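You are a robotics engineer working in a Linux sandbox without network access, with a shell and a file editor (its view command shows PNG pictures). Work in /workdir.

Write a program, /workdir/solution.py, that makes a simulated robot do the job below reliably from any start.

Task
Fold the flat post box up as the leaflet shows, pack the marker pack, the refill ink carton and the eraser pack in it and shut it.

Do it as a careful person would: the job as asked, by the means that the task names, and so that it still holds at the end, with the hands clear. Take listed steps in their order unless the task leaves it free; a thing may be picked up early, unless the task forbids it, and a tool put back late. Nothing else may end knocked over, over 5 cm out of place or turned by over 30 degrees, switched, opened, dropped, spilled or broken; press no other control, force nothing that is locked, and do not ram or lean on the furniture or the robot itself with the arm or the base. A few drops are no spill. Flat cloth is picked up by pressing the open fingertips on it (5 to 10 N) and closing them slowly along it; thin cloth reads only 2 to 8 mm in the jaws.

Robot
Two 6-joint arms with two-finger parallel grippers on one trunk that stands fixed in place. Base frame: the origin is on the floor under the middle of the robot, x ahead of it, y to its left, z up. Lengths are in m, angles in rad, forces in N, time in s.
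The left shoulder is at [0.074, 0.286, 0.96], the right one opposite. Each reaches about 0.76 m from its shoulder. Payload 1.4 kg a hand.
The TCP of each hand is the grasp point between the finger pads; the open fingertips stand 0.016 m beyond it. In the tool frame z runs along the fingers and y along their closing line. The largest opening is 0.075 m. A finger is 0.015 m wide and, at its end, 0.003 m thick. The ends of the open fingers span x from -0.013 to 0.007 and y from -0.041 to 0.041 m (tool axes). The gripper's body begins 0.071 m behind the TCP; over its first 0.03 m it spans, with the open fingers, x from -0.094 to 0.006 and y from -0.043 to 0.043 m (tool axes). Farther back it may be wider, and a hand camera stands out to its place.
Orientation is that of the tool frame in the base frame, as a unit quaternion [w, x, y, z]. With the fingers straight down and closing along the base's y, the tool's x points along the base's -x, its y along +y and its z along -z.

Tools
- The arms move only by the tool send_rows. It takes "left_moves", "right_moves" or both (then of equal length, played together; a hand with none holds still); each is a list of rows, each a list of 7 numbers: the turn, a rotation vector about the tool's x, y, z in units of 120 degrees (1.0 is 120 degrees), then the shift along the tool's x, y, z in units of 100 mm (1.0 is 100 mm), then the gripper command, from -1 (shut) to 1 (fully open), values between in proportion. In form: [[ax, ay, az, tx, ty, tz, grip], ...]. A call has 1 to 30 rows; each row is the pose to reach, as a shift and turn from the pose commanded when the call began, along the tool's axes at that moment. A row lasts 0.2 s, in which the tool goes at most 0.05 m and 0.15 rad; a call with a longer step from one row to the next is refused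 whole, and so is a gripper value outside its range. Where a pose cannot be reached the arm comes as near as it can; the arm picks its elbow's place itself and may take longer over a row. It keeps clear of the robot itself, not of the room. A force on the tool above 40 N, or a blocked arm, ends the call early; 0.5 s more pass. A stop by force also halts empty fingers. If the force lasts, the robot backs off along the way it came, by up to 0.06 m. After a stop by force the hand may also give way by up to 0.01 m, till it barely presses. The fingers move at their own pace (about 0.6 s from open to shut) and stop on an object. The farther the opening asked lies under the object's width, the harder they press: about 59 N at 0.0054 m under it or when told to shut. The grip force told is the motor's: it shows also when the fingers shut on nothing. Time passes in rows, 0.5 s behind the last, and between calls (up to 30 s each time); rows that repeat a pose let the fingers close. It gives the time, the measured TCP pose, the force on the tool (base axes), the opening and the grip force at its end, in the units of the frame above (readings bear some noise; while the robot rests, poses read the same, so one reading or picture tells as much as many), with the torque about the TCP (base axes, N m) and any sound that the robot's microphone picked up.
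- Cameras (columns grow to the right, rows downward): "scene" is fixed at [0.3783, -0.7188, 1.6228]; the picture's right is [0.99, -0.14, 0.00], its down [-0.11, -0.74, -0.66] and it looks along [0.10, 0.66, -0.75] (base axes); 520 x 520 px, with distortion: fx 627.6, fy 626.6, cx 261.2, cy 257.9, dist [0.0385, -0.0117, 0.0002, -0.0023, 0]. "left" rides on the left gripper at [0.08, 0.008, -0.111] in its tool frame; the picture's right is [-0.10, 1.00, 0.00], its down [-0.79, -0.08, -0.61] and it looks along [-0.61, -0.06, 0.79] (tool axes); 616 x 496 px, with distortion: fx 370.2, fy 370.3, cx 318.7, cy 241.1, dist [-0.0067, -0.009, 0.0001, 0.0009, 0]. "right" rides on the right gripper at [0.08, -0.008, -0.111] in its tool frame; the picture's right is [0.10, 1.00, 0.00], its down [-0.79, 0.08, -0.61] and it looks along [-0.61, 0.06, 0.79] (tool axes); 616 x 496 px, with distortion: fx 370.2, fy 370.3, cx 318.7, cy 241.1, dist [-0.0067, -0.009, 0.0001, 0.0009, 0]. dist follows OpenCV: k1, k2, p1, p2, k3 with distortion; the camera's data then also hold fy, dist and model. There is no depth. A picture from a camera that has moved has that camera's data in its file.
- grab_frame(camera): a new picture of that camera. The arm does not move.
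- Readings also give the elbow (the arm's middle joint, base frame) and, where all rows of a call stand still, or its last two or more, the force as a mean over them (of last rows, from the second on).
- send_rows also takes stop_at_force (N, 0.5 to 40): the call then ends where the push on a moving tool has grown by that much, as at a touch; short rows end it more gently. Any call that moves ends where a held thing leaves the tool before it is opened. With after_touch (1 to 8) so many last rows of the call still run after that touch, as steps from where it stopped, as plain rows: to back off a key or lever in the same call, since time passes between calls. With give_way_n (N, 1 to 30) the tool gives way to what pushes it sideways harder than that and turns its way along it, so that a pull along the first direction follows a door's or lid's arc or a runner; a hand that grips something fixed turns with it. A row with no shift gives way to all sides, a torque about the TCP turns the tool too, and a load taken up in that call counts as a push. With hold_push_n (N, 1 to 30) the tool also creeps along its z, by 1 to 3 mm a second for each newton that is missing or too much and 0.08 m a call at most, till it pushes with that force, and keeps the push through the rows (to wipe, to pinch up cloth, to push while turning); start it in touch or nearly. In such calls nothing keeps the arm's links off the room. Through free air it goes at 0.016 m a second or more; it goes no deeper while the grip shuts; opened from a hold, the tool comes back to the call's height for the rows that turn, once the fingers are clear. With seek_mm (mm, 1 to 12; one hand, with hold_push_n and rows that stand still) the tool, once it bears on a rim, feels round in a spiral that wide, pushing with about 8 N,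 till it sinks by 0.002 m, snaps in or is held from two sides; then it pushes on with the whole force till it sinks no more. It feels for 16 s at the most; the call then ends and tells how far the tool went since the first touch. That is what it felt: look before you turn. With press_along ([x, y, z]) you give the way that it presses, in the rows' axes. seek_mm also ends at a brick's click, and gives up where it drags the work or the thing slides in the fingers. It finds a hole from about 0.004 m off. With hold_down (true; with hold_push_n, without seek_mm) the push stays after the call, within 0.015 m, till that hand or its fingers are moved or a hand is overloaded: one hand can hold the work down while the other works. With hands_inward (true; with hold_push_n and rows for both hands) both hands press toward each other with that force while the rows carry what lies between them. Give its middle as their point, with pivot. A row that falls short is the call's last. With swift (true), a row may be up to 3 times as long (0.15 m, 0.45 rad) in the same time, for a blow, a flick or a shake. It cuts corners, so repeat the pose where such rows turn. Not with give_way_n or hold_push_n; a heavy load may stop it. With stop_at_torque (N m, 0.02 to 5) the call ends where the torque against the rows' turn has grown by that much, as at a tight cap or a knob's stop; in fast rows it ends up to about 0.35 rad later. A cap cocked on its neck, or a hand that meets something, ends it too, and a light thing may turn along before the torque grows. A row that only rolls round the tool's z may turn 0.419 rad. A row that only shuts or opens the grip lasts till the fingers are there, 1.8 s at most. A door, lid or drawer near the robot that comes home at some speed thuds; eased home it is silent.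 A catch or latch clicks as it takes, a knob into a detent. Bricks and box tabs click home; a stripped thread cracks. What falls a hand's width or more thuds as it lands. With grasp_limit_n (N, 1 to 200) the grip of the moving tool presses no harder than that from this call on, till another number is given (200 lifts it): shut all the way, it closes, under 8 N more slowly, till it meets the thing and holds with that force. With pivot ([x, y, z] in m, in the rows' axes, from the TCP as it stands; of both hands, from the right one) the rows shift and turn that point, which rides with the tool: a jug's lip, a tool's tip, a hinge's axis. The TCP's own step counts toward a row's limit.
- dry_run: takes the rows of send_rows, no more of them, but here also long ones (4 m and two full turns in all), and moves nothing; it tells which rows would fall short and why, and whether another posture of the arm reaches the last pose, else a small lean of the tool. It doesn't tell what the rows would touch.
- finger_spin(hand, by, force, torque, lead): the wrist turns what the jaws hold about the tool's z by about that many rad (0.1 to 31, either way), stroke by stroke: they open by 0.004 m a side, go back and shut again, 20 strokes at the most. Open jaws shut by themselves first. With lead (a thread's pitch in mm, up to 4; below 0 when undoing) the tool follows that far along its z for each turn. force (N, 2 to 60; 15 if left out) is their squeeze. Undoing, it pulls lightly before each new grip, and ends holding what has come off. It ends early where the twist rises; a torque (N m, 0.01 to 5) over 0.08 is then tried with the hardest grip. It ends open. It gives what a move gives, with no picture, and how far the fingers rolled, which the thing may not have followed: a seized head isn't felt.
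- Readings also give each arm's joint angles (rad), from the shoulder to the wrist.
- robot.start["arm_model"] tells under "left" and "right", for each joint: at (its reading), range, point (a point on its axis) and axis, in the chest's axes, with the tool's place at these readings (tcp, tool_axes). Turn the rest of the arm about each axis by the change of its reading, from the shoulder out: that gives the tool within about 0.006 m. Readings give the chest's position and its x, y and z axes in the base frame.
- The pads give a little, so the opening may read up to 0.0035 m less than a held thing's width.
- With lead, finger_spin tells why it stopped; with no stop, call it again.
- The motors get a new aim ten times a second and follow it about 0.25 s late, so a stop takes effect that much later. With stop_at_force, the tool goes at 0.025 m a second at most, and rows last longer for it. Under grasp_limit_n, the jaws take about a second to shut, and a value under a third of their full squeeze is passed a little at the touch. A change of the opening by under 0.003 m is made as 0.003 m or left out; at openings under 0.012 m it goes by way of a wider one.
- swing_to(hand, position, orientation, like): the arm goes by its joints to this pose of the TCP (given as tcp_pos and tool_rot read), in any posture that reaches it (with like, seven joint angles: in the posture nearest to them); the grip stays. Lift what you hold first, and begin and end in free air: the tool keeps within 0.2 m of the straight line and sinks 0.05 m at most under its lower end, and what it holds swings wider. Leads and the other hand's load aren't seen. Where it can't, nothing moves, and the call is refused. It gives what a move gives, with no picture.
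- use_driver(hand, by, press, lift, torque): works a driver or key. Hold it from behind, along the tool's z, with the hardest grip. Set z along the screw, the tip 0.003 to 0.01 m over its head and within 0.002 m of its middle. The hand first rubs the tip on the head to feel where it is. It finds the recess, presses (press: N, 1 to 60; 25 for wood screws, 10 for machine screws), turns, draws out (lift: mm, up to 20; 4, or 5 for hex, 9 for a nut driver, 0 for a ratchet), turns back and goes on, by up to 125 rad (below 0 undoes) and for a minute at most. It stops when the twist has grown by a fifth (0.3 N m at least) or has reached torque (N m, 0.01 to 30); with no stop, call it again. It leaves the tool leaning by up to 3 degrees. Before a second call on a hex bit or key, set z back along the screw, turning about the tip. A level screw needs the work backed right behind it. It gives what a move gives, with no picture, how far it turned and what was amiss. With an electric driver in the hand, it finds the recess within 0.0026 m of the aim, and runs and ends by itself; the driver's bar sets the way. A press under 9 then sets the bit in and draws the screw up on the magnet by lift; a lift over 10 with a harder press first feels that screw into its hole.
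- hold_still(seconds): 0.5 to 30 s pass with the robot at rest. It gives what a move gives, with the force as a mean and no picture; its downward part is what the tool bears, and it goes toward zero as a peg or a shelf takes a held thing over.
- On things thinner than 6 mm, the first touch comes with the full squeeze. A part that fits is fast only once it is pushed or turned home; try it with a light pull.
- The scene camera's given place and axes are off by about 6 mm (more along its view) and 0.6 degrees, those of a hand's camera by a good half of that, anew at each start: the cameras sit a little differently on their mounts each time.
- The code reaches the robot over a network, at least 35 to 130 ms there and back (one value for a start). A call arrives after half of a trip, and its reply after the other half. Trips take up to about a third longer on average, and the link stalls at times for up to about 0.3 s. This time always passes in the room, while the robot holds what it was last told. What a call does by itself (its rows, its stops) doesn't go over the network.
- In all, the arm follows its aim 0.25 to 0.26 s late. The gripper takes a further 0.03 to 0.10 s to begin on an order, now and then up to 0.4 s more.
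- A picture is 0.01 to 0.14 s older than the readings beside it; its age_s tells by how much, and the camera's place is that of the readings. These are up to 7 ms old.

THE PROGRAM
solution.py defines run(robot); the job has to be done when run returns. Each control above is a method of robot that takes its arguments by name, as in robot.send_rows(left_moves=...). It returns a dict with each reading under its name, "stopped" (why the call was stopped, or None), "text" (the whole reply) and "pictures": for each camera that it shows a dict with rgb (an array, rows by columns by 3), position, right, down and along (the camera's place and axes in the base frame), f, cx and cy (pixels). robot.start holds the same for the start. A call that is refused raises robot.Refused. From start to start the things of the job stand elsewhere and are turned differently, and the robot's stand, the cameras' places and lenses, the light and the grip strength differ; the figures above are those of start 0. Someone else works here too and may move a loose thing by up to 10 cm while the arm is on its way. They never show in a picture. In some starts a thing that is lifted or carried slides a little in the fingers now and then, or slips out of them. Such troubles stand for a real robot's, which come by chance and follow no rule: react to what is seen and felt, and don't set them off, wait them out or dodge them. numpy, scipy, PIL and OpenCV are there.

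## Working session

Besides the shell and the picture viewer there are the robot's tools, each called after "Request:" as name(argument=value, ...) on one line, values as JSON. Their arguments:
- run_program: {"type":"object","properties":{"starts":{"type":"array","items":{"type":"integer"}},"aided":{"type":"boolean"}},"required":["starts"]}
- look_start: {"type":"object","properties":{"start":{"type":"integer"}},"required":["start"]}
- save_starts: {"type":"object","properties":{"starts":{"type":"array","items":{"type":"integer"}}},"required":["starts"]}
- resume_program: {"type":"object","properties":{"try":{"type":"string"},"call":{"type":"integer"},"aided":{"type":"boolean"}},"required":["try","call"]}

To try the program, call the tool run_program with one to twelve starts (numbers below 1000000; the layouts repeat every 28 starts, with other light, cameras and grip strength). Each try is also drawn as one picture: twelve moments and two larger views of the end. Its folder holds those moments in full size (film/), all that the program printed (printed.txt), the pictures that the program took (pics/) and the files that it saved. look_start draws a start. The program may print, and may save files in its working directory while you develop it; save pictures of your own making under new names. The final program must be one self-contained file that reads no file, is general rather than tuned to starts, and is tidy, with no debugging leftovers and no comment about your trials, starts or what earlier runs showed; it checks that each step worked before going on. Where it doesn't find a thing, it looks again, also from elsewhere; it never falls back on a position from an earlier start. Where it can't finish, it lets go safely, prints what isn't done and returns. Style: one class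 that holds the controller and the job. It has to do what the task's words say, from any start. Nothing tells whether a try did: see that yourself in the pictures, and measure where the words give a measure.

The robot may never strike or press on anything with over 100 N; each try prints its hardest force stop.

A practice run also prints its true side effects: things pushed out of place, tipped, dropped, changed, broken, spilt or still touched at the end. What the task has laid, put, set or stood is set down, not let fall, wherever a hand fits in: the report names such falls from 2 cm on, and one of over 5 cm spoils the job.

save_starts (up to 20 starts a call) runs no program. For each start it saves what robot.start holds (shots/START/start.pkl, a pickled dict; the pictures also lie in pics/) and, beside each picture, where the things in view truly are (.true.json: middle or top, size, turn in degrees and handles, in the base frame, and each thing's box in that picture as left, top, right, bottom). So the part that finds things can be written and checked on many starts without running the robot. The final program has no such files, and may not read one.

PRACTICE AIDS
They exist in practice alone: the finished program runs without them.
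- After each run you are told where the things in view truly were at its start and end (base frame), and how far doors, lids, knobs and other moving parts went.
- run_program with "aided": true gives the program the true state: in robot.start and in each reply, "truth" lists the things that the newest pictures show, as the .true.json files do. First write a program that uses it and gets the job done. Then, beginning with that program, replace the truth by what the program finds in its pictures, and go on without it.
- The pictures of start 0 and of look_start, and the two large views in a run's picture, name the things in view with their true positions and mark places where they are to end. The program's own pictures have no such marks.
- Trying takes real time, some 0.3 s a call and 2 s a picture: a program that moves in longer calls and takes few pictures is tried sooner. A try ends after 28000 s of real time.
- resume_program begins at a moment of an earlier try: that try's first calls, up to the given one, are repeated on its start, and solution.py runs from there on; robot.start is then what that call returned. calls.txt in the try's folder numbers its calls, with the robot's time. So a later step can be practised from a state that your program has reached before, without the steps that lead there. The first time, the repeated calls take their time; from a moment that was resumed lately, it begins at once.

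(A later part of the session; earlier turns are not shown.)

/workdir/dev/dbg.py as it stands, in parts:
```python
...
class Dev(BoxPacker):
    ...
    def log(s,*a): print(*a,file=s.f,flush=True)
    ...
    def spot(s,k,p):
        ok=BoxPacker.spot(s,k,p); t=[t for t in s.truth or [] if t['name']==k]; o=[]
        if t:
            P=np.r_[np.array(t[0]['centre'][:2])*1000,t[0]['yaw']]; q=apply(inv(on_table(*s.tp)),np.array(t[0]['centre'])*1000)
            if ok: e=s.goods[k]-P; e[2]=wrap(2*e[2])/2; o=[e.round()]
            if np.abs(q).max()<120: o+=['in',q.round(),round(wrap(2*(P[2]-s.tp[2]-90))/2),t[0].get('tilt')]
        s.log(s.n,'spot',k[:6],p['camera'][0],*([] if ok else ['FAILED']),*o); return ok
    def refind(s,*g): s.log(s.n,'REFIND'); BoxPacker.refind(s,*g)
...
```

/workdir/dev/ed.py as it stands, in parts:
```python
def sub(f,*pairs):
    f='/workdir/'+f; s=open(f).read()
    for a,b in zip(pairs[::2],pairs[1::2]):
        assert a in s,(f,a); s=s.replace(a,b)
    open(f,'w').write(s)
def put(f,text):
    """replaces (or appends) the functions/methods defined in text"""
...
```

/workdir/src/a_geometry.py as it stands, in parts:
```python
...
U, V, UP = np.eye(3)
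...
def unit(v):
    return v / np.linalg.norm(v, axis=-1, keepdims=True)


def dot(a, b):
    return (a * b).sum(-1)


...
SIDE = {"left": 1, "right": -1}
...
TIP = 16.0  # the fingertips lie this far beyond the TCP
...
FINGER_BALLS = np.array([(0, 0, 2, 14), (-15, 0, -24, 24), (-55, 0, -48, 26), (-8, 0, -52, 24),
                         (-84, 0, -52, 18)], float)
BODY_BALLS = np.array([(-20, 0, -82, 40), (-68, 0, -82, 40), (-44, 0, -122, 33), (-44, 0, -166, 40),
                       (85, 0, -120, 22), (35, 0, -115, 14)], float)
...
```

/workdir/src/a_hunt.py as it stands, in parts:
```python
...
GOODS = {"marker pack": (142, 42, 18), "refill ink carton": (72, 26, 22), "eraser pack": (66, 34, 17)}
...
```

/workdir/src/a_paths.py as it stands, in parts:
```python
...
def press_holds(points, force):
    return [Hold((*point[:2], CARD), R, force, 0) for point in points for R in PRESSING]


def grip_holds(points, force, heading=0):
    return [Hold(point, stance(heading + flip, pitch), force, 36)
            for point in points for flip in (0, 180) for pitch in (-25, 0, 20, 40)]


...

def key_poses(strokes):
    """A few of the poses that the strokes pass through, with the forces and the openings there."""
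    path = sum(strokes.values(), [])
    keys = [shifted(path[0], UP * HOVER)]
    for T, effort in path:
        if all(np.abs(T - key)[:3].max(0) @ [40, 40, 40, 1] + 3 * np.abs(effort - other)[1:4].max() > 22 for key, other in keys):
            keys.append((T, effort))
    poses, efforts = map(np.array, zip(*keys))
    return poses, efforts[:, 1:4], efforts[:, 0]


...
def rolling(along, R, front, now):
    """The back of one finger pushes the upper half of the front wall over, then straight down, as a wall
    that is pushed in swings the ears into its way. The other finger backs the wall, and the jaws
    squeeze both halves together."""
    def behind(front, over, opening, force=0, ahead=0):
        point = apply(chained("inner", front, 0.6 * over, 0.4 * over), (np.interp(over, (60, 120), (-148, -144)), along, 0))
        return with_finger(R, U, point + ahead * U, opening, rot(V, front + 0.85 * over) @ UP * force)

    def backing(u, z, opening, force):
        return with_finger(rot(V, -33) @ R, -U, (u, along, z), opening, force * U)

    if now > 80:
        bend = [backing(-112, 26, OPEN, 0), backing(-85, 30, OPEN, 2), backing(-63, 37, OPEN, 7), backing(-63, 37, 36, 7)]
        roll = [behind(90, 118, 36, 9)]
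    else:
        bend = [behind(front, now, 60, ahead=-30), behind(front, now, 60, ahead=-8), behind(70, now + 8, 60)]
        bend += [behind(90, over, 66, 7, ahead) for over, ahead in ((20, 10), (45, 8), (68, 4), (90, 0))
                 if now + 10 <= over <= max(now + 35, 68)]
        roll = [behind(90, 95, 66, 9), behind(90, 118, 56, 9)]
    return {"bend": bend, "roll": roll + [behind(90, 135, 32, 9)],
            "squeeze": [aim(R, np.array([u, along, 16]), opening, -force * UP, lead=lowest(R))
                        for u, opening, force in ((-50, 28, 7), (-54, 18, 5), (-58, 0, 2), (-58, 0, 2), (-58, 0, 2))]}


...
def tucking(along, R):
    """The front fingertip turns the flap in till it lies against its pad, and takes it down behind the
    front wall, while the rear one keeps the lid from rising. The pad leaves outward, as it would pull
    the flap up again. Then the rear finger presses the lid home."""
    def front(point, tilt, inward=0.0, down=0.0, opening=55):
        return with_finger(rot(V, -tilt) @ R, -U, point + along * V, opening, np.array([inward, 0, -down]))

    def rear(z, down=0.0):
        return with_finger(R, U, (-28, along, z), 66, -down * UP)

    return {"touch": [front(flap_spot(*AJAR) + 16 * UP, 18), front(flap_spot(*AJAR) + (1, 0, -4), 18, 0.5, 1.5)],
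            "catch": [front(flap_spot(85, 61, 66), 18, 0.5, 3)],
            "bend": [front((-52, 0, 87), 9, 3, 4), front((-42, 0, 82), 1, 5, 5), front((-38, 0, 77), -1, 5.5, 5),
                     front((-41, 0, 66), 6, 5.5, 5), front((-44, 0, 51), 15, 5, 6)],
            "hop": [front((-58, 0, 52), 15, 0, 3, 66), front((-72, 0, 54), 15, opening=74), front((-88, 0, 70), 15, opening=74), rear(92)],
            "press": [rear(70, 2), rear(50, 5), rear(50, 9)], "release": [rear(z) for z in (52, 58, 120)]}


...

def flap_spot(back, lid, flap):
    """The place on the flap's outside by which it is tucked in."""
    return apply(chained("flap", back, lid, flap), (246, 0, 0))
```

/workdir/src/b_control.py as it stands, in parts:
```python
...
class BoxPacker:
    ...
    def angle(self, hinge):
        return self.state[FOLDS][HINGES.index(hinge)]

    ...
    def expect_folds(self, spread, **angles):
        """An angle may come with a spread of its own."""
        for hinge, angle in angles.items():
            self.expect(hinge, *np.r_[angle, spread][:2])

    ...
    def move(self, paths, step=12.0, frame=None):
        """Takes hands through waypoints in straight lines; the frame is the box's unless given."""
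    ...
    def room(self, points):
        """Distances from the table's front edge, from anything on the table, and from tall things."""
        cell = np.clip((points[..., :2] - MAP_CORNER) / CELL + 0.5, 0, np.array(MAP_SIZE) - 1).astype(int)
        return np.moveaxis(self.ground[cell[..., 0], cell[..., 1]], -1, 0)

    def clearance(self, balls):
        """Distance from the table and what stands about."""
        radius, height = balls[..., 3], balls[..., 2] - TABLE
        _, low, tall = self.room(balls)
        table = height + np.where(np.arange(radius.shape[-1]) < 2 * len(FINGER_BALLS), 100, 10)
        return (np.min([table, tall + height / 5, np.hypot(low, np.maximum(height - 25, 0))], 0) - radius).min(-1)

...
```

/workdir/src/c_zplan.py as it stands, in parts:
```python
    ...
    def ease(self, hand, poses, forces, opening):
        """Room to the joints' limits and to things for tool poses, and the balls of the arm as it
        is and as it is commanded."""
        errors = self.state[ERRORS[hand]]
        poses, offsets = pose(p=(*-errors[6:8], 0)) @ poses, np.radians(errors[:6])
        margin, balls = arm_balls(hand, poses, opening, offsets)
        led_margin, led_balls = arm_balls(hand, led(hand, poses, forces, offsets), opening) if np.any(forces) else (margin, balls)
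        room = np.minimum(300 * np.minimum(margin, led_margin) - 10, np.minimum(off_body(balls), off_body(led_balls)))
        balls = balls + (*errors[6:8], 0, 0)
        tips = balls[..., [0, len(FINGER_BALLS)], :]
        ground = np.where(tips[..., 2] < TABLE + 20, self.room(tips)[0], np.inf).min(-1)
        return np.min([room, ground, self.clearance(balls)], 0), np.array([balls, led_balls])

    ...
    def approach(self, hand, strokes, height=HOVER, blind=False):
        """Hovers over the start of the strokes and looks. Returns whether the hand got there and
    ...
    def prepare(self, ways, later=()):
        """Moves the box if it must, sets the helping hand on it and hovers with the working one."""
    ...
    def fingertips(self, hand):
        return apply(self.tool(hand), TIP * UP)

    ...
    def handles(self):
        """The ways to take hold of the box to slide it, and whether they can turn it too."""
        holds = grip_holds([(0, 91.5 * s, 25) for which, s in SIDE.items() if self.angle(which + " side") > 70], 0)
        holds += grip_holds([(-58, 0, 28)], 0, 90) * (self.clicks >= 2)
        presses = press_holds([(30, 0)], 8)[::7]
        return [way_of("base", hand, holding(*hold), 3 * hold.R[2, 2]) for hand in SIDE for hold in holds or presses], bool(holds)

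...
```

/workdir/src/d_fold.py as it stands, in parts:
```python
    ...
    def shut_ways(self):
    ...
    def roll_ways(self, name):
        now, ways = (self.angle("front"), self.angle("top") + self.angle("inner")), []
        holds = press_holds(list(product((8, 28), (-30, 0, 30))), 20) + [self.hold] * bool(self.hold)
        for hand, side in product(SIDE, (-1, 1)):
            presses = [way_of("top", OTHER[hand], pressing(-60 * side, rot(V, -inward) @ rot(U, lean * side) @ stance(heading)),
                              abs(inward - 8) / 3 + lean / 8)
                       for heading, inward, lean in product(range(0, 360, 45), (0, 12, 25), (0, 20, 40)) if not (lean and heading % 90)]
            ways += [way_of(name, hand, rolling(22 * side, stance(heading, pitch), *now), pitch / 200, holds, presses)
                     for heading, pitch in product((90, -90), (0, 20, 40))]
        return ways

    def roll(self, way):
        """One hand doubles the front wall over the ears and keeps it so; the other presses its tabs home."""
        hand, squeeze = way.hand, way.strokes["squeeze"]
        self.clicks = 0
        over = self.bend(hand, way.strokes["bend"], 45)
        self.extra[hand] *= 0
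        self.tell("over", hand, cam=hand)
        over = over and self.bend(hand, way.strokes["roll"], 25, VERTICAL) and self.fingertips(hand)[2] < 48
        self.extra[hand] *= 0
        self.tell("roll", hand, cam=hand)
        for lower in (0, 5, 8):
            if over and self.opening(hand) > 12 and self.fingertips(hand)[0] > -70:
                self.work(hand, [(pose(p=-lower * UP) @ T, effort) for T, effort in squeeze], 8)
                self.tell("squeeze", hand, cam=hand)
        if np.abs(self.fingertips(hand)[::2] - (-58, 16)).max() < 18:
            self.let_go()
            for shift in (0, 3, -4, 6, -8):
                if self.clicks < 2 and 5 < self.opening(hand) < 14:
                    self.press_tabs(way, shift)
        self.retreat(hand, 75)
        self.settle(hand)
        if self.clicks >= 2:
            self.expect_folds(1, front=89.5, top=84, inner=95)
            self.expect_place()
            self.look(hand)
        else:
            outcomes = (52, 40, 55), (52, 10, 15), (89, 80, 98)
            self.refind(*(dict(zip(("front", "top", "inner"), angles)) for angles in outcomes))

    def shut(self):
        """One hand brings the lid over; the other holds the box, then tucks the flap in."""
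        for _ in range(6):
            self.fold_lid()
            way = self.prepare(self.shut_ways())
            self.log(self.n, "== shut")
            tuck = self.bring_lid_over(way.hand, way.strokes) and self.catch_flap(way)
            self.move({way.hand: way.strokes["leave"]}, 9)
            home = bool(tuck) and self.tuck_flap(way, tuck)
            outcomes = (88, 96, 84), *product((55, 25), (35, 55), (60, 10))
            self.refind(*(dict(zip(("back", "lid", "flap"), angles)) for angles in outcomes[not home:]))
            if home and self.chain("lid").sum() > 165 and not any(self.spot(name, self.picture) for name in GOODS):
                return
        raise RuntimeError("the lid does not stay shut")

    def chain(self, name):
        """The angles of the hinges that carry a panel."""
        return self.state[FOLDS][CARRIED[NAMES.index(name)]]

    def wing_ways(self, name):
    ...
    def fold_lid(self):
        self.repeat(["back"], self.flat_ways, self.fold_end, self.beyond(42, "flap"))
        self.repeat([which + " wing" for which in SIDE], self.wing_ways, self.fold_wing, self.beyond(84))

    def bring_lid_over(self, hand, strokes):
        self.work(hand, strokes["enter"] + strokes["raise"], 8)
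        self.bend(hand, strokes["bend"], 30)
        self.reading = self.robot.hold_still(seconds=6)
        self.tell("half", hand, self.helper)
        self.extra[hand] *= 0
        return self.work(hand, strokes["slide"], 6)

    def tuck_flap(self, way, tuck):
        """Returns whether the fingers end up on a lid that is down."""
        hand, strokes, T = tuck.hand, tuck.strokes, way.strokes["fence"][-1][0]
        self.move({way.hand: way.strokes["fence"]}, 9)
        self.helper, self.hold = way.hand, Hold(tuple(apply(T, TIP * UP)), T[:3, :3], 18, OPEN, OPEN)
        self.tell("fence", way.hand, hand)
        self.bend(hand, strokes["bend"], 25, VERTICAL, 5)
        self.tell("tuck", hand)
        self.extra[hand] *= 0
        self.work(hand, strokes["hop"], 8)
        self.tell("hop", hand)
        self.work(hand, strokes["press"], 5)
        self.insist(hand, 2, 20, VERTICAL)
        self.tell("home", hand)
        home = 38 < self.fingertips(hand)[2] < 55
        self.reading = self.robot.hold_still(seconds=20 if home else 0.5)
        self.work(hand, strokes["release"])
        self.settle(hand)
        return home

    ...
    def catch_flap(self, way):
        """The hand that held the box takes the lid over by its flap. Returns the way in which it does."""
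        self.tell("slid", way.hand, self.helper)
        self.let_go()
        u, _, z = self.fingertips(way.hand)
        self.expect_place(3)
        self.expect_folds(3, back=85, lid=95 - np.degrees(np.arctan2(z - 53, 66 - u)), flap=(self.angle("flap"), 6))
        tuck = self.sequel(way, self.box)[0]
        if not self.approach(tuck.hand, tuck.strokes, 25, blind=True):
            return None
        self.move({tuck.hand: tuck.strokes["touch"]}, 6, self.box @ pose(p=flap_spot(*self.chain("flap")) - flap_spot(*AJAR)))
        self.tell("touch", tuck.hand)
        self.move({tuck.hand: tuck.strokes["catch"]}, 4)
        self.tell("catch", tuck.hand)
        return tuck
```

```bash
cd /workdir && cat src/a_geometry.py && cat dev/ed.py dev/mk.sh dev/x.py dev/dbg.py dev/mockall.sh
```

```text
"""Folds a flat post box, packs three goods in it and shuts it.

Lengths are in mm, hinge angles in degrees, joint angles in rad and forces in N. The box frame
has its origin on the table under the middle of the base: u runs toward the lid, v to the left.
"""
import re
from collections import namedtuple
from functools import partial
from itertools import product
from operator import itemgetter

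import cv2
import numpy as np
from scipy.ndimage import binary_fill_holes, binary_opening, distance_transform_edt
from scipy.optimize import least_squares
from scipy.spatial.transform import Rotation

U, V, UP = np.eye(3)
TABLE = 740.0


# ---------------------------------------------------------------- rigid motions

def unit(v):
    return v / np.linalg.norm(v, axis=-1, keepdims=True)


def dot(a, b):
    return (a * b).sum(-1)


def rot(axis, degrees=1.0):
    return cv2.Rodrigues(np.asarray(axis, float) * np.radians(degrees))[0]


def turn_of(R):
    """Rotation vector in degrees."""
    return np.degrees(Rotation.from_matrix(R[:3, :3]).as_rotvec())


def pose(R=np.eye(3), p=(0, 0, 0)):
    T = np.eye(4)
    T[:3, :3], T[:3, 3] = R, p
    return T


def inv(T):
    return pose(T[:3, :3].T, -T[:3, :3].T @ T[:3, 3])


def apply(T, points):
    return np.asarray(points, float) @ T[:3, :3].T + T[:3, 3]


def about(point, axis, degrees):
    """Turns round a line; degrees may be an array."""
    angle, X = np.radians(degrees)[..., None, None], np.zeros((4, 4))
    X[:3, :3] = [[0, -axis[2], axis[1]], [axis[2], 0, -axis[0]], [-axis[1], axis[0], 0]]
    X[:3, 3] = -X[:3, :3] @ point
    return np.eye(4) + np.sin(angle) * X + (1 - np.cos(angle)) * (X @ X)


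def blend(A, B, share):
    return pose(A[:3, :3] @ rot(turn_of(inv(A) @ B), share), A[:3, 3] + (B - A)[:3, 3] * share)


def on_table(x, y, heading):
    T = about(UP, UP, heading)
    T[..., 0, 3], T[..., 1, 3], T[..., 2, 3] = x, y, TABLE
    return T


def wrap(degrees):
    return (degrees + 180) % 360 - 180


# ---------------------------------------------------------------- the arms

SIDE = {"left": 1, "right": -1}
OTHER = {"left": "right", "right": "left"}
LOWEST = np.array([-2.58, -1.536, 0.035, -1.536, 0.035, -2.059])
HIGHEST = np.array([3.02, 2.059, 3.054, 1.536, 3.107, 2.059])
PARKED = np.array([-0.85, 0.15, 1.65, 1.2, 1.57, 0.0])
STIFFNESS = np.array([75, 75, 75, 36, 15, 11]) * 1000.0  # N mm / rad
DEAD_BAND = np.array([4.4, 16, 8.5, 10, 10.5, 7.5]) / 1000  # friction, as joint lag
DROOP = np.array([0, 2.5, 1, 0, 0, 0]) / 1000
OPEN = 75.0
TIP = 16.0  # the fingertips lie this far beyond the TCP
TOE, HEEL = 7.0, -6.0  # ends of the flat fingertip along the tool's x
FINGER = np.array([(-31, 0, -19), (HEEL, 0, TIP), (TOE, 0, TIP), (TOE, 2.7, TIP), (TOE, 7.5, -11),
                   (TOE, 21.7, -45)])  # outline as the hand's own camera sees it
FINGER_BALLS = np.array([(0, 0, 2, 14), (-15, 0, -24, 24), (-55, 0, -48, 26), (-8, 0, -52, 24),
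                         (-84, 0, -52, 18)], float)
BODY_BALLS = np.array([(-20, 0, -82, 40), (-68, 0, -82, 40), (-44, 0, -122, 33), (-44, 0, -166, 40),
                       (85, 0, -120, 22), (35, 0, -115, 14)], float)
LINK_RADII = np.array([43, 45, 42, 42, 48, 55, 45], float)
PLATFORM = np.array([(-20, 0, 878), (150, 400, 25)], float)  # middle and half size


def solve(hand, T, offsets=0.0):
    """Joint angles for tool poses, their distance from the limits, and points along the links."""
    s, x, z = SIDE[hand], T[..., :3, 0], T[..., :3, 2]
    base, upper, fore = np.array([60, 300 * s, 960.0]), 264.0, 252.24
    wrist = T[..., :3, 3] - 166.3 * z - 44 * x
    out = unit((wrist - base) * [1, 1, 0])

    def ray(angle):
        return out * np.sin(angle)[..., None] + UP * np.cos(angle)[..., None]

    pitch = np.arctan2(-z[..., 2], dot(z, out))
    far = dot(wrist - base, out) - 20 - 74 * np.cos(pitch)
    high = wrist[..., 2] - base[2] + 74 * np.sin(pitch)
    span = np.hypot(far, high)
    lift = np.arctan2(far, high) - np.arccos(
        np.clip((upper ** 2 + span ** 2 - fore ** 2) / (2 * upper * span), -1, 1))
    bend = np.arccos(np.clip((span ** 2 - upper ** 2 - fore ** 2) / (2 * upper * fore), -1, 1))
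    slope = lift + bend + 0.24017 - np.pi / 2
    q = np.stack([-s * np.arctan2(out[..., 1], out[..., 0]), lift, bend + 0.24017, pitch - slope,
                  np.pi / 2 + s * np.arcsin(np.clip(dot(z, np.cross(UP, out)), -1, 1)),
                  -s * np.arctan2(dot(np.cross(x, ray(pitch)), z), -dot(x, ray(pitch)))], -1)
    margin = np.minimum(np.minimum(q - offsets - LOWEST, HIGHEST - q + offsets).min(-1),
                        (upper + fore - 6 - span) / 180)
    elbow, joint = base + 20 * out + upper * ray(lift), wrist - 74 * ray(pitch + np.pi / 2)
    forearm = [joint + (elbow + 60 * ray(slope) - joint) * f for f in (0, 0.25, 0.5, 0.75)]
    links = [wrist + 60 * ray(pitch), *forearm, elbow, elbow - upper / 2 * ray(lift)]
    return q, margin, np.stack(links, -2)


def forward(hand, q):
    """Tool poses and Jacobians at these joint angles."""
    s, T, lines = SIDE[hand], np.eye(4), []
    places = [(60, 960), (80, 960), (80, 1224), (325, 1284), (399, 1284), (434.3, 1284)]
    angles = np.moveaxis(np.degrees(q) - [0, 0, 90, 0, 90, 0], -1, 0)
    for (x, z), axis, angle in zip(places, (-s * UP, V, V, V, s * UP, -s * U), angles):
        T = T @ about((x, 300 * s, z), axis, angle)
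        lines.append([T @ (x, 300 * s, z, 1), T @ (*axis, 0)])
    points, axes = np.moveaxis(lines, 0, -2)[..., :3]
    T = T @ pose(rot(V, 90), (565.3, 300 * s, 1240))
    return T, np.swapaxes(np.concatenate([np.cross(axes, T[..., None, :3, 3] - points), axes], -1), -1, -2)


def led(hand, T, force, offsets):
    """The poses that have to be commanded for the fingertips to exert these forces."""
    q = solve(hand, T)[0] - offsets
    return forward(hand, q + (force[..., None] * forward(hand, q)[1][..., :3, :]).sum(-2) / STIFFNESS)[0]


def arm_balls(hand, T, opening, offsets=0.0):
    """Joint margin and balls (x, y, z, radius) that cover the fingers, the hand and the arm."""
    _, margin, links = solve(hand, T, offsets)
    local = np.vstack([FINGER_BALLS, FINGER_BALLS, BODY_BALLS])
    jaw = np.repeat([0.5, -0.5, 0], [len(FINGER_BALLS), len(FINGER_BALLS), len(BODY_BALLS)])
    middles = local[:, :3] @ np.swapaxes(T[..., :3, :3], -1, -2) + T[..., None, :3, 3]
    middles = middles + np.multiply.outer(opening, jaw)[..., None] * T[..., None, :3, 1]
    middles = np.concatenate([middles, links], -2)
    radii = np.broadcast_to(np.r_[local[:, 3], LINK_RADII], middles.shape[:-1])
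    return margin, np.concatenate([middles, radii[..., None]], -1)


def gap(a, b):
    """Smallest distance between two sets of balls."""
    p, q = a[..., :3], b[..., :3]
    squares = dot(p, p)[..., :, None] + dot(q, q)[..., None, :] - 2 * p @ np.swapaxes(q, -1, -2)
    return (np.sqrt(np.abs(squares)) - a[..., :, None, 3] - b[..., None, :, 3]).min((-1, -2), initial=1000)


def off_body(balls):
    """How far the balls are outside the margin that the robot keeps round its platform."""
    distances = np.linalg.norm(np.maximum(np.abs(balls[..., :3] - PLATFORM[0]) - PLATFORM[1], 0), axis=-1)
    return (distances - balls[..., 3]).min(-1) - 34


def stance(heading=0.0, pitch=0.0, lean=0.0):
    """Tool axes: fingers down and closing across the heading, then pointing ahead by pitch and
    to the left by lean."""
    return rot(UP, heading) @ rot(U, lean) @ rot(V, 180 - pitch)


def aim(R, point, opening, force=(0, 0, 0), at=None, lead=0.0):
    """A waypoint: the middle between the fingertips (or a spot that much nearer to their toes) is
    at the point and exerts the force, there or at another point."""
    T = pose(R, point - R @ [lead, 0, TIP])
    return T, np.r_[opening, force, np.cross((point if at is None else at) - T[:3, 3], force)]


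def lowest(R):
    """Where the fingertip is lowest, between heel and toe."""
    return np.clip(-60 * R[2, 0], HEEL / 2, TOE)


def shifted(waypoint, shift=(0, 0, 0), opening=None):
    """The same waypoint moved along, without its force."""
    T, effort = waypoint
    return pose(p=shift) @ T, np.r_[effort[0] if opening is None else opening, np.zeros(6)]


# ---------------------------------------------------------------- the box

CARD = 2.8


def cut_blank():
    """Name -> parent, point on the hinge, hinge axis and flat outline of each panel."""
    def mirror(points):
        return [(u, -v) for u, v in points[::-1]]

    def strip(parent, u, axis, *half):
        return parent, np.array([u, 0, CARD / 2]), axis, [*half, *mirror(half)]

    panels = {"base": strip(None, 0, V, (61.6, 91.5), (-61.6, 91.5)),
              "front": strip("base", -61.6, V, (-61.6, 92.8), (-109.6, 92.8)),
              "top": strip("front", -109.6, V, (-109.6, 89.2), (-116.5, 89.2)),
              "inner": strip("top", -116.5, V, (-116.5, 89.2), (-163.7, 86.3)),
              "back": strip("base", 61.6, -V, (109.6, 92), (61.6, 92)),
              "lid": strip("back", 109.6, -V, (222.8, 87.5), (109.6, 87.5)),
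              "flap": strip("lid", 222.8, -V, (262.8, 71), (222.8, 82.5))}
    side = [(58.2, 91.5), (58.2, 139.8), (-58.3, 139.8), (-58.3, 91.5)]
    front_ear = [(-58.3, 94.6), (-58.3, 138.3), (-99.5, 138.3), (-119.3, 127.5), (-119.3, 94.6)]
    back_ear = [(113.5, 94.6), (113.5, 127.5), (94.5, 138.3), (58.2, 138.3), (58.2, 94.6)]
    wing = [(215.7, 87.5), (201, 127.6), (158, 127.6), (135, 114), (122, 103), (117.3, 95.5),
            (115.3, 87.5)]
    for which, s in SIDE.items():
        for name, parent, u, v, axis, outline in (
                ("side", "base", 0, 91.5, s * U, side),
                ("front ear", which + " side", -58.3, 91.5, V, front_ear),
                ("back ear", which + " side", 58.2, 91.5, -V, back_ear),
                ("wing", "lid", 175, 86.8, s * U, wing)):
            panels[f"{which} {name}"] = (parent, np.array([u, v * s, CARD / 2]), axis,
                                         outline if s > 0 else mirror(outline))
    return panels


PANELS = cut_blank()
NAMES = list(PANELS)
HINGES = NAMES[1:]


def carries(hinge, panel):
    return panel is not None and (panel == hinge or carries(hinge, PANELS[panel][0]))


CARRIED = np.array([[carries(hinge, panel) for hinge in HINGES] for panel in NAMES])


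def sample_edges():
    """Rows of panel number, u, v, outward direction and 'is a cut' along all edges of the blank."""
    def ring(points):
        return list(zip(points, points[1:] + points[:1]))

    edges = []
    for name, (_, _, _, outline) in PANELS.items():
        creases = [PANELS[h][1:3] for h in HINGES if name in (h, PANELS[h][0])]
        for a, b in ring(outline):
            cut = not any(max(abs(np.cross([*end, 0] - point, axis)[2]) for end in (a, b)) < 1
                          for point, axis in creases)
            if name == "inner" and cut and a[0] == b[0]:
                edges += [(name, (a[0] - tab, v), (a[0] - tab, w), True) for v, w, tab in (
                    (86, 68, 0), (65, 35, 2.7), (32, -32, 0), (-35, -65, 2.7), (-68, -86, 0))]
            else:
                edges.append((name, a, b, cut))
    for v, w in ((32, 68.7), (-68.7, -32)):
        slot = [(-58.3, v), (-58.3, w), (-53.3, w), (-53.3, v)]
        edges += [("base", a, b, True) for a, b in ring(slot)]
    rows = []
    for name, a, b, cut in edges:
        way = np.subtract(b, a)
        count = max(1, int(np.linalg.norm(way) / 4))
        rows += [(NAMES.index(name), *(a + way * f), unit(way)[1], -unit(way)[0], cut)
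                 for f in (np.arange(count) + 0.5) / count]
    return np.array(rows)


EDGES = sample_edges()


def panel_poses(angles):
    """Poses of all panels in the box frame."""
    poses = {"base": np.eye(4)}
    for name, angle in zip(HINGES, angles):
        parent, point, axis, _ = PANELS[name]
        poses[name] = poses[parent] @ about(point, axis, angle)
    return np.array(list(poses.values()))


def visible_cuts(poses, eye):
    """Points on the cut edges that the eye sees, the edges' directions, the outward directions
    and the panel numbers. Once the lid's outside shows, the creases on top of the box count too."""
    eyes, tops = np.array([apply(inv(T), eye) for T in poses]), [NAMES.index("lid"), NAMES.index("top")]
    rows = EDGES[(EDGES[:, 5] > 0) | np.isin(EDGES[:, 0], tops) & (eyes[tops[0], 2] < 0)]
    panel = rows[:, 0].astype(int)
    face = np.where(eyes[panel, 2] > CARD / 2, CARD, 0)
    points = np.einsum("nij,nj->ni", poses[panel, :3], np.c_[rows[:, 1:3], face, np.ones(len(rows))])
    outward = np.einsum("nij,nj->ni", poses[panel, :3, :2], rows[:, 3:5])
    seen = np.ones(len(rows), bool)
    for i, name in enumerate(NAMES):
        local, corners = apply(inv(poses[i]), points), np.array(PANELS[name][3], float)
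        normals = unit(np.roll(corners, -1, 0) - corners)[:, ::-1] * [1, -1]
        for z in (0, CARD):
            share = (z - local[:, 2]) / (eyes[i, 2] - local[:, 2] + 1e-9)
            hit = local[:, :2] + share[:, None] * (eyes[i, :2] - local[:, :2])
            inside = (hit @ normals.T - dot(corners, normals)).max(1) < 0.5
            seen &= ~(inside & (share > 0.004) & (share < 1) & (panel != i))
    along = np.cross(poses[panel, :3, 2], outward)
    return points[seen], along[seen], outward[seen], panel[seen]


# ---------------------------------------------------------------- pictures

def told_pose(picture):
    a, _, b = np.linalg.svd(np.column_stack([picture[k] for k in ("right", "down", "along")]))
    return pose(a @ b, np.array(picture["position"]) * 1000)


def project(picture, camera, points):
    """Pixels of points; far outside the picture for points that the camera can't see."""
    local = apply(inv(camera), points)
    depth = np.maximum(local[..., 2], 1)
    x, y = local[..., 0] / depth + 100 * (depth < 20), local[..., 1] / depth
    k1, k2, p1, p2, _ = picture["dist"]
    r2 = np.minimum(x * x + y * y, 2)
    gain = 1 + k1 * r2 + k2 * r2 * r2 + 2 * np.clip(p1 * y + p2 * x, -0.1, 0.1)
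    return np.stack([(x * gain + p2 * r2) * picture["f"] + picture["cx"],
                     (y * gain + p1 * r2) * picture["fy"] + picture["cy"]], -1)


def sample(image, pixels):
    """Values of an image at a grid of pixels; zero outside."""
    return cv2.remap(image, np.clip(pixels, -9, 9999).astype("f4"), None, cv2.INTER_LINEAR)


def edge_normals(picture, camera, points, along):
    pixels = project(picture, camera, points)
    return pixels, unit(project(picture, camera, points + along) - pixels + 1e-9)[:, ::-1] * [1, -1]


def edge_strength(inside, outside):
    """How much two sets of features (see BoxPacker.features) look like the rim of a card face."""
    step = np.linalg.norm(inside[..., :3] - outside[..., :3], axis=-1)
    weight = np.minimum(inside[..., 4], outside[..., 4])
    return step * weight * (1 - 0.5 * outside[..., 3] * (outside[..., 0] > inside[..., 0]))


def sub(f,*pairs):
    f='/workdir/'+f; s=open(f).read()
    for a,b in zip(pairs[::2],pairs[1::2]):
        assert a in s,(f,a); s=s.replace(a,b)
    open(f,'w').write(s)
def put(f,text):
    """replaces (or appends) the functions/methods defined in text"""
    import re
    f='/workdir/'+f; s=open(f).read(); text=text.strip('\n')+'\n'; ind=re.match(' *',text).group()
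    for part in re.split(r'(?m)^(?=%sdef )'%ind,text)[1:]:
        name=re.match(r' *def (\w+)',part).group(1); part=part.rstrip('\n')+'\n'; gap='\n' if ind else '\n\n'
        m=re.search(r'(?m)^%sdef %s\(.*\n(?:\n*%s .*\n)*'%(ind,name,ind),s)
        s=s[:m.start()]+part+s[m.end():] if m else s.rstrip('\n')+'\n'+gap+part+gap
    open(f,'w').write(s)
def drop(f,*names):
    import re
    f='/workdir/'+f; s=open(f).read()
    for name in names:
        m=re.search(r'(?m)^( *)def %s\(.*\n(?:\n*\1 .*\n)*\n*'%name,s); s=s[:m.start()]+s[m.end():]
    open(f,'w').write(s)
cd /workdir; cat src/*.py dev/dbg.py dev/$1 dev/tail.py > solution.py
def run(robot):
    b=begin(robot)
    if b.n: Dev.survey=lambda s:0
    b.run()

import pickle, copy, glob, time
np.set_printoptions(precision=1, suppress=True, linewidth=200)
TN={'inner wall':'inner','wall top':'top','front wall':'front','back wall':'back','left lid wing':'left wing','right lid wing':'right wing','lid flap':'flap'}
SH=lambda n:''.join(w[0] for w in n.split()) if ' ' in n else n
def true_state(truth):
    T={TN.get(t['name'][14:],t['name'][14:]):t for t in truth if t['name'].startswith('flat post box')}; ang={k:t['now'] for k,t in T.items() if k in HINGES}
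    if '' not in T: return None,ang
    b=T['']; PP=panel_poses([ang.get(h,0) for h in HINGES]); A=[[0,0,1.4]]; Q=[np.array(b['centre'])*1000]
    for k in ang:
        if 'ear' not in k and 'wing' not in k and all(h in ang for h in HINGES if carries(h,k)): A.append(apply(PP[NAMES.index(k)],PANELS[k][1])); Q.append(np.array(T[k]['pivot'])*1000)
    A,Q=np.array(A),np.array(Q); a,q=A-A.mean(0),Q-Q.mean(0); y=np.radians(b['yaw']+90)
    yaw=np.degrees(np.arctan2((a[:,0]*q[:,1]-a[:,1]*q[:,0]).sum()+3000*np.sin(y),(a[:,:2]*q[:,:2]).sum()+3000*np.cos(y))); p=Q.mean(0)-rot(UP,yaw)@A.mean(0); ang['tilt']=b['tilt']
    return np.array([p[0],p[1],yaw]),ang
class Tap:
    """counts calls, keeps the truth"""
    def __init__(s,robot,b): s.r=robot; s.b=b; s.start=robot.start; s.Refused=getattr(robot,'Refused',KeyError)
    def __getattr__(s,k):
        def f(**a):
            r=getattr(s.r,k)(**a); s.b.n+=1; s.b.took(r)
            ex=[l[:110] for l in r.get('text','').split('\n') if l and (not l.startswith(('left','right','chest','time:')) or 'reach' in l) and 'stops so far' not in l]
            if r.get('stopped') and not ex: ex=[str(r['stopped'])[:100]]
            if k_ok(k) and ex: s.b.log('  ##',s.b.n,ex)
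            return r
        k_ok=lambda k:k!='grab_frame'
        return f
class Dev(BoxPacker):
    wordy=False; picture=None; load=(); guesses=(); clicks=0; told={}; cheat=False; quiet=False
    def __init__(s,robot):
        s.n=0; s.tp=None; s.ta={}; s.truth=None; s.f=open('log.txt','w'); s.rec=open('rec.pkl','wb'); s.sf=open('state.pkl','wb'); st=robot.start
        if st['time']>0.5:
            s.robot=Tap(robot,s); s.reading=st
            for f in sorted(glob.glob('/workdir/runs/*/state.pkl'))[::-1]:
                S=[x for x in loadall(f) if 'q' in x and abs(x['time']-st['time'])<8 and max(np.abs(s.read_joints(h)-x['q'][h]).max() for h in SIDE)<.006]
                if S: x=min(S[::-1],key=lambda x:round(abs(x['time']-st['time']),1)); s.__dict__.update(x['vars']); s.n=len([l for l in open(f[:-9]+'calls.txt') if float(l.split()[1])<=st['time']+.01]) if 'pictures' in st else s.n; s.log('resumed',f[14:-10],s.n); s.upgrade(); break
            else: raise Exception('NO STATE')
        else: BoxPacker.__init__(s,Tap(robot,s))
        s.took(st)
    def upgrade(s):
        if 'extra' not in s.__dict__: s.extra={h:np.zeros(6) for h in SIDE}
        if s.hold is None: s.helper=None
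        elif isinstance(s.hold[0],str): s.helper,s.hold=s.hold[0],Hold((*s.hold[1],CARD),s.hold[2],20,0)
    def vars(s): return {k:v for k,v in s.__dict__.items() if k not in('robot','reading','f','rec','sf','truth','picture')}
    def mark(s): pickle.dump(dict(time=s.reading['time'],q={h:s.read_joints(h) for h in SIDE},vars=s.vars()),s.sf); s.sf.flush()
    def log(s,*a): print(*a,file=s.f,flush=True)
    def took(s,r):
        if r.get('truth'):
            s.truth=r['truth']; p,a=true_state(r['truth']); s.ta.update(a); s.fresh=a
            if p is not None: s.tp=p
    def play(s,tracks):
        r=BoxPacker.play(s,tracks); s.mark(); return r
    def grab(s,camera):
        p=BoxPacker.grab(s,camera); q=dict(p); q['rgb']=cv2.imencode('.png',p['rgb'])[1]
        pickle.dump(dict(n=s.n,pic=q,truth=s.truth,vars=s.vars(),reading={k:v for k,v in s.reading.items() if k not in('pictures','arm_model','truth')}),s.rec); s.rec.flush(); return p
    def spot(s,k,p):
        ok=BoxPacker.spot(s,k,p); t=[t for t in s.truth or [] if t['name']==k]; o=[]
        if t:
            P=np.r_[np.array(t[0]['centre'][:2])*1000,t[0]['yaw']]; q=apply(inv(on_table(*s.tp)),np.array(t[0]['centre'])*1000)
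            if ok: e=s.goods[k]-P; e[2]=wrap(2*e[2])/2; o=[e.round()]
            if np.abs(q).max()<120: o+=['in',q.round(),round(wrap(2*(P[2]-s.tp[2]-90))/2),t[0].get('tilt')]
        s.log(s.n,'spot',k[:6],p['camera'][0],*([] if ok else ['FAILED']),*o); return ok
    def refind(s,*g): s.log(s.n,'REFIND'); BoxPacker.refind(s,*g)
    def look(s,camera,*g):
        sd0=np.sqrt(np.diag(s.doubt))[FOLDS]+[9*bool(g and h in g[0]) for h in HINGES]; s.match=0; ok=BoxPacker.look(s,camera,*g); p=s.picture; sd=np.sqrt(np.diag(s.doubt))[FOLDS]; fr=getattr(s,'fresh',{})
        e=s.state[PLACE]-s.tp if s.truth and s.tp is not None else s.state[PLACE].copy(); e[2]=wrap(e[2])
        txt=' '.join('%s=%.0f%s%s'%(SH(h),s.angle(h),'?' if d>4 else '','(%.0f)'%fr[h] if h in fr else '') for h,d0,d in zip(HINGES,sd0,sd) if d0>4 or abs(s.angle(h)-fr.get(h,s.angle(h)))>5)
        if not s.quiet or not ok or txt or np.abs(e).max()>5 or s.match<.6: s.log(s.n,'look',p['camera'][0],'%.2f'%s.match,'' if ok else 'FAILED',e.round(),txt)
        if s.cheat:
            for h in HINGES:
                if h in fr and abs(s.angle(h)-fr[h])>4: s.expect(h,fr[h],1)
            if np.abs(e).max()>4: s.expect_place(1,s.tp)
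        s.mark(); return ok
    def tell(s,tag='',*hands,cam='scene'):
        if not isinstance(tag,str) and not s.wordy: return
        if tag in('swing','enter','pull','stand','raise','turn','release') or tag=='grip' and s.opening(hands[0])>.8: return
        if cam: s.grab(cam)
        if not s.truth: s.tp=s.state[PLACE].copy()
        o=[]
        for h in hands: o+=[h[0],apply(inv(on_table(*s.tp))@s.box@s.tool(h),[0,0,TIP]),'F',(np.array(s.reading[h+'_force'])@s.box[:3,:3]).round().astype(int),'w%.0f/%.0fN'%(s.opening(h),s.reading[h+'_grip_force'])]
        s.log(s.n,tag,*o,s.tp.round(),' '.join('%s=%.0f'%(SH(k),v) for k,v in s.ta.items() if abs(v-s.told.get(k,0))>1.5)); s.told=dict(s.ta)
def loadall(f):
    out=[]; f=open(f,'rb')
    while 1:
        try: out.append(pickle.load(f))
        except Exception: return out
def begin(robot):
    b=Dev(robot); b.quiet=True
    global print
    print=lambda *a,**k: builtins.print(*a,**k) if k else b.log(*a)
    return b
def stage(b,names,ways,do):
    names=list(names)
    while names:
        W=[ways(n) for n in names]; name,hand,st=b.prepare(sum(W,[]),W); b.log(b.n,'==',name); do(name,hand,st); names.remove(name)
def steps(b,h,tag,path,cam='scene',each=False):
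    for p in ([[w] for w in path] if each else [path]): b.move({h:p}); b.tell(tag,h,cam=cam)
import builtins, traceback
Hold.__module__='builtins'; builtins.Hold=Hold
cd /workdir; export OMP_NUM_THREADS=1 OPENBLAS_NUM_THREADS=1
echo ${@:-$(seq 0 27)} | tr ' ' '\n' | xargs -P2 -I{} sh -c 'python dev/mock.py {} > /tmp/mock/{}.out 2>&1'
for n in ${@:-$(seq 0 27)}; do echo -n "$n: c$(grep -c carry /tmp/mock/$n/log.txt) $(grep -E 'Stopped|CRASH|Error' /tmp/mock/$n.out | cut -c1-250 | sed 's/Not done.*//') $(grep -c 'at limit' /tmp/mock/$n.out | sed 's/^0$//')| "; done
```

```bash
cd /workdir && cp -r src bak/src11 && cat > /tmp/e1.py <<'EOF'
import sys; sys.path.insert(0,'dev')
from ed import *
sub('src/a_paths.py',
'''def key_poses(strokes):''','''def clear_of_roll(hold):
    """Whether a holding hand stays out of the sweep of the front wall's inner half."""
    balls = np.vstack([FINGER_BALLS, BODY_BALLS])
    u, v, z = ((balls[:, :3] - TIP * UP) @ hold.R.T + hold.point).T
    return (np.maximum(np.abs(v) - 89, np.hypot(u + 58, z - 50) - 48) > balls[:, 3]).all()


def key_poses(strokes):''',
'(np.interp(over, (60, 120), (-148, -144)), along, 0)','(-144 if force else -140, along, 0)',
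'((20, 10), (45, 8), (68, 4), (90, 0))','((20, 5), (45, 4), (68, 2), (90, 0))',
'    if now > 80:\n','    if now > 75:\n',
'''            "hop": [front((-58, 0, 52), 15, 0, 3, 66), front((-72, 0, 54), 15, opening=74), front((-88, 0, 70), 15, opening=74), rear(92)],
            "press": [rear(70, 2), rear(50, 5), rear(50, 9)],''',
'''            "hop": [front((-48, 0, 56), 7, 2, 5, 58), front((-62, 0, 59), -1, 0, 5, 70), front((-74, 0, 58), -4, 0, 6, 74),
                    front((-80, 0, 66), 0, opening=74), rear(72)],
            "press": [rear(50, 5), rear(50, 9)],''',
'''The pad leaves outward, as it would pull
    the flap up again. Then the rear finger presses the lid home."""''','''The pad leaves outward, as it would pull
    the flap up again, and the rear finger takes the lid down and presses it home."""''',
'''def flap_spot(''','''def thrust(hand, points, forces):
    """An arm can't push hard straight away from its shoulder and keep its fingertips down; this counts like room."""
    outward = dot(np.asarray(forces)[..., :2], unit(points[..., :2] - (60, 300 * SIDE[hand])))
    return np.interp(outward, (11, 15, 17, 20), (50, 16, 8, 4))


def flap_spot(''')
sub('src/c_zplan.py',
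'''        return np.min([room, ground, self.clearance(balls)], 0), np.array([balls, led_balls])''',
'''        room = np.min([room, ground, self.clearance(balls), thrust(hand, poses[..., 3], forces)], 0)
        return room, np.array([balls, led_balls])''',
'''        holds = grip_holds([(0, 91.5 * s, 25) for which, s in SIDE.items() if self.angle(which + " side") > 70], 0)
''','''        sides = [s for which, s in SIDE.items() if self.angle(which + " side") > 70 and self.chain("lid").sum() < 75]
        holds = grip_holds([(0, 91.5 * s, 25) for s in sides], 0)
''')
sub('src/d_fold.py',
'''        holds = press_holds(list(product((8, 28), (-30, 0, 30))), 20) + [self.hold] * bool(self.hold)
''','''        holds = press_holds(list(product((8, 28), (-55, -30, 0, 30, 55))), 20) + [self.hold] * bool(self.hold)
        holds = list(filter(clear_of_roll, holds))
''',
'for shift in (0, 3, -4, 6, -8):','for shift in (-3, -8, 2, -12, 6):',
'self.approach(tuck.hand, tuck.strokes, 25, blind=True)','self.approach(tuck.hand, tuck.strokes, 25)')
put('src/d_fold.py','''
    def shut(self):
        """One hand brings the lid over; the other holds the box, then tucks the flap in."""
        outcomes = (88, 96, 84), *product((55, 25), (35, 55), (60, 10))
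        closed, *ajar = (dict(zip(("back", "lid", "flap"), angles)) for angles in outcomes)
        for _ in range(6):
            self.fold_lid()
            self.guesses = ajar
            way = self.prepare(self.shut_ways())
            self.log(self.n, "== shut")
            tuck = self.bring_lid_over(way.hand, way.strokes) and self.catch_flap(way)
            self.move({way.hand: way.strokes["leave"]}, 9)
            home = bool(tuck) and self.tuck_flap(way, tuck)
            self.expect_folds(8, **{which + " wing": 90 for which in SIDE})
            self.refind(*[closed] * home, *ajar)
            if home and self.chain("lid").sum() > 165 and not any(self.spot(name, self.picture) for name in GOODS):
                return
        raise RuntimeError("the lid does not stay shut")
''')
sub('src/d_fold.py','        home = 38 < self.fingertips(hand)[2] < 55\n','        home = bool(38 < self.fingertips(hand)[2] < 55)\n')
EOF
python /tmp/e1.py && sh dev/mk.sh x.py && time sh dev/mockall.sh 7 21 17 24 6 9 10 22; cat dev/mock.py | head -70
```

```text
7: c12  | 21: c8  | 17: c8  | 24: c11  1| 6: c9  | 9: c9  | 10: c8  | 22: c10  | """mock.py start | mock.py run call : kinematic stand-in; catches crashes, long rows and reach problems offline"""
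import sys,os,json,pickle,glob
exec(compile(open('/workdir/solution.py').read(),'solution.py','exec'))
B=[]; _begin=begin
def begin(r): B.append(_begin(r)); return B[0]
class Mock:
    class Refused(Exception): pass
    def __init__(s,n):
        s.start=pickle.load(open(f'/workdir/shots/{n%28}/start.pkl','rb')); s.start['truth']=list({t['name']:t for c in ERRORS for t in json.load(open(f'/workdir/shots/{n%28}/pics/000_{c}.true.json'))['things']}.values())
        s.T={h:forward(h,np.delete(s.start[h+'_joint angles'],2))[0] for h in SIDE}; s.g={h:.075 for h in SIDE}; s.n=0; s.rows=0
    def state(s):
        r={k:v for k,v in s.start.items() if k not in('arm_model','truth','pictures')}; s.n+=1; r['stopped']=None; r['text']=''; r['heard']='click'*2*any(abs(g-.013)<1e-4 for g in s.g.values())
        for h in SIDE: r[h+'_grip_force']=4.5; r[h+'_gripper_width']=s.g[h]; r[h+'_joint angles']=list(np.insert(B[0].joints[h] if B and B[0].effort[h][1:].any() else solve(h,s.T[h])[0],2,0))
        return r
    def send_rows(s,**k):
        s.lim=k.get('grasp_limit_n',getattr(s,'lim',200))
        for h in SIDE:
            T0=s.T[h]; bad=None
            for row in k.get(h+'_moves',[]):
                T=T0@pose(rot(row[:3],120),np.array(row[3:6])*100); D=inv(s.T[h])@T
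                if np.linalg.norm(D[:3,3])>50 or np.linalg.norm(turn_of(D))>8.59: raise s.Refused('long row')
                if solve(h,T)[1]<0.01: bad=solve(h,T)[0].round(2).tolist()
                s.T[h]=T; s.g[h]=max((row[6]+1)*.0375,.008)
            if bad: print('call',s.n+1,h,'at limit',bad)
        s.rows+=max(len(k.get(h+'_moves',[])) for h in SIDE)
        g=gap(*[arm_balls(h,s.T[h],s.g[h]*1000)[1] for h in SIDE])
        if g<15: print('call',s.n+1,'arms gap',round(g))
        return s.state()
    def hold_still(s,seconds): return s.state()
def mock_survey(b):
    p=dict(b.reading['pictures']['scene'],camera='scene'); P=[(p,b.unhidden(p,b.camera_pose(p)))]; H=[dict(b.reading['pictures'][h],camera=h,joints=b.read_joints(h),opening=75) for h in SIDE]
    b.expect_place(1,b.tp); b.map_table(*b.top_view(P+[(p,b.unhidden(p,b.camera_pose(p))) for p in H]),b.top_view(P)[1])
    m=[t for t in b.truth if t['name'] in('marker pack','eraser pack')]; c=np.array([t['centre'][:2] for t in m])*1000; d=c[1]-c[0]
    if np.hypot(*b.tray[:2]-c.mean(0))>40:
        b.tray=np.r_[c.mean(0),np.degrees(np.arctan2(d[1],d[0]))]; t=distance_from(stamp([rectangle(*TRAY)],b.tray)>0); tall=distance_from((b.ground[...,2]==0)&(t>60)); b.ground[...,1:]=np.dstack([np.minimum(t,tall),tall]); b.log('mock tray')
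def mock_spot(b,k,p):
    if b.angle('lid')>80: return False
    t=[t for t in b.truth if t['name']==k][0]; b.goods[k]=np.r_[np.array(t['centre'][:2])*1000,t['yaw']]; return True
Dev.survey=mock_survey; Dev.spot=mock_spot; Dev.holds=Dev.inside=lambda *a:True
def mock_look(b,camera,*g):
    if g: b.expect_folds(0,**g[0])
    b.doubt[:17]=0; b.doubt[:,:17]=0
    for h in HINGES:
        if b.angle(h)==25: b.expect(h,35,0)
    return True
Dev.look=mock_look; Dev.grab=lambda *a:None; Dev.tell=lambda *a,**k:None; Dev.mark=lambda s:pickle.dumps({k:v for k,v in s.vars().items() if k!='ground'}); Dev.calibrate=lambda *a:None
if __name__=='__main__':
    d='/tmp/mock/'+sys.argv[1]; os.makedirs(d,exist_ok=True); os.chdir(d)
    if len(sys.argv)>2:
        f=glob.glob('/workdir/runs/%s*/state.pkl'%sys.argv[1])[0]; m=Mock(int(f.split('start')[1].split('/')[0])); S=[x for x in loadall(f) if x['vars']['n']<=int(sys.argv[2])][-1]
        m.T={h:forward(h,S['q'][h])[0] for h in SIDE}; m.start=dict(m.state(),time=S['time'],truth=m.start['truth']); m.n=S['vars']['n']
    else: m=Mock(int(sys.argv[1]))
    run(m); pickle.dump(B[0].vars(),open('end.pkl','wb')); builtins.print(open('log.txt').read()[-1500:],'mock ok',m.n,'calls',m.rows/5,'s')
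real	2m35.609s
user	4m29.716s
sys	0m11.983s
```

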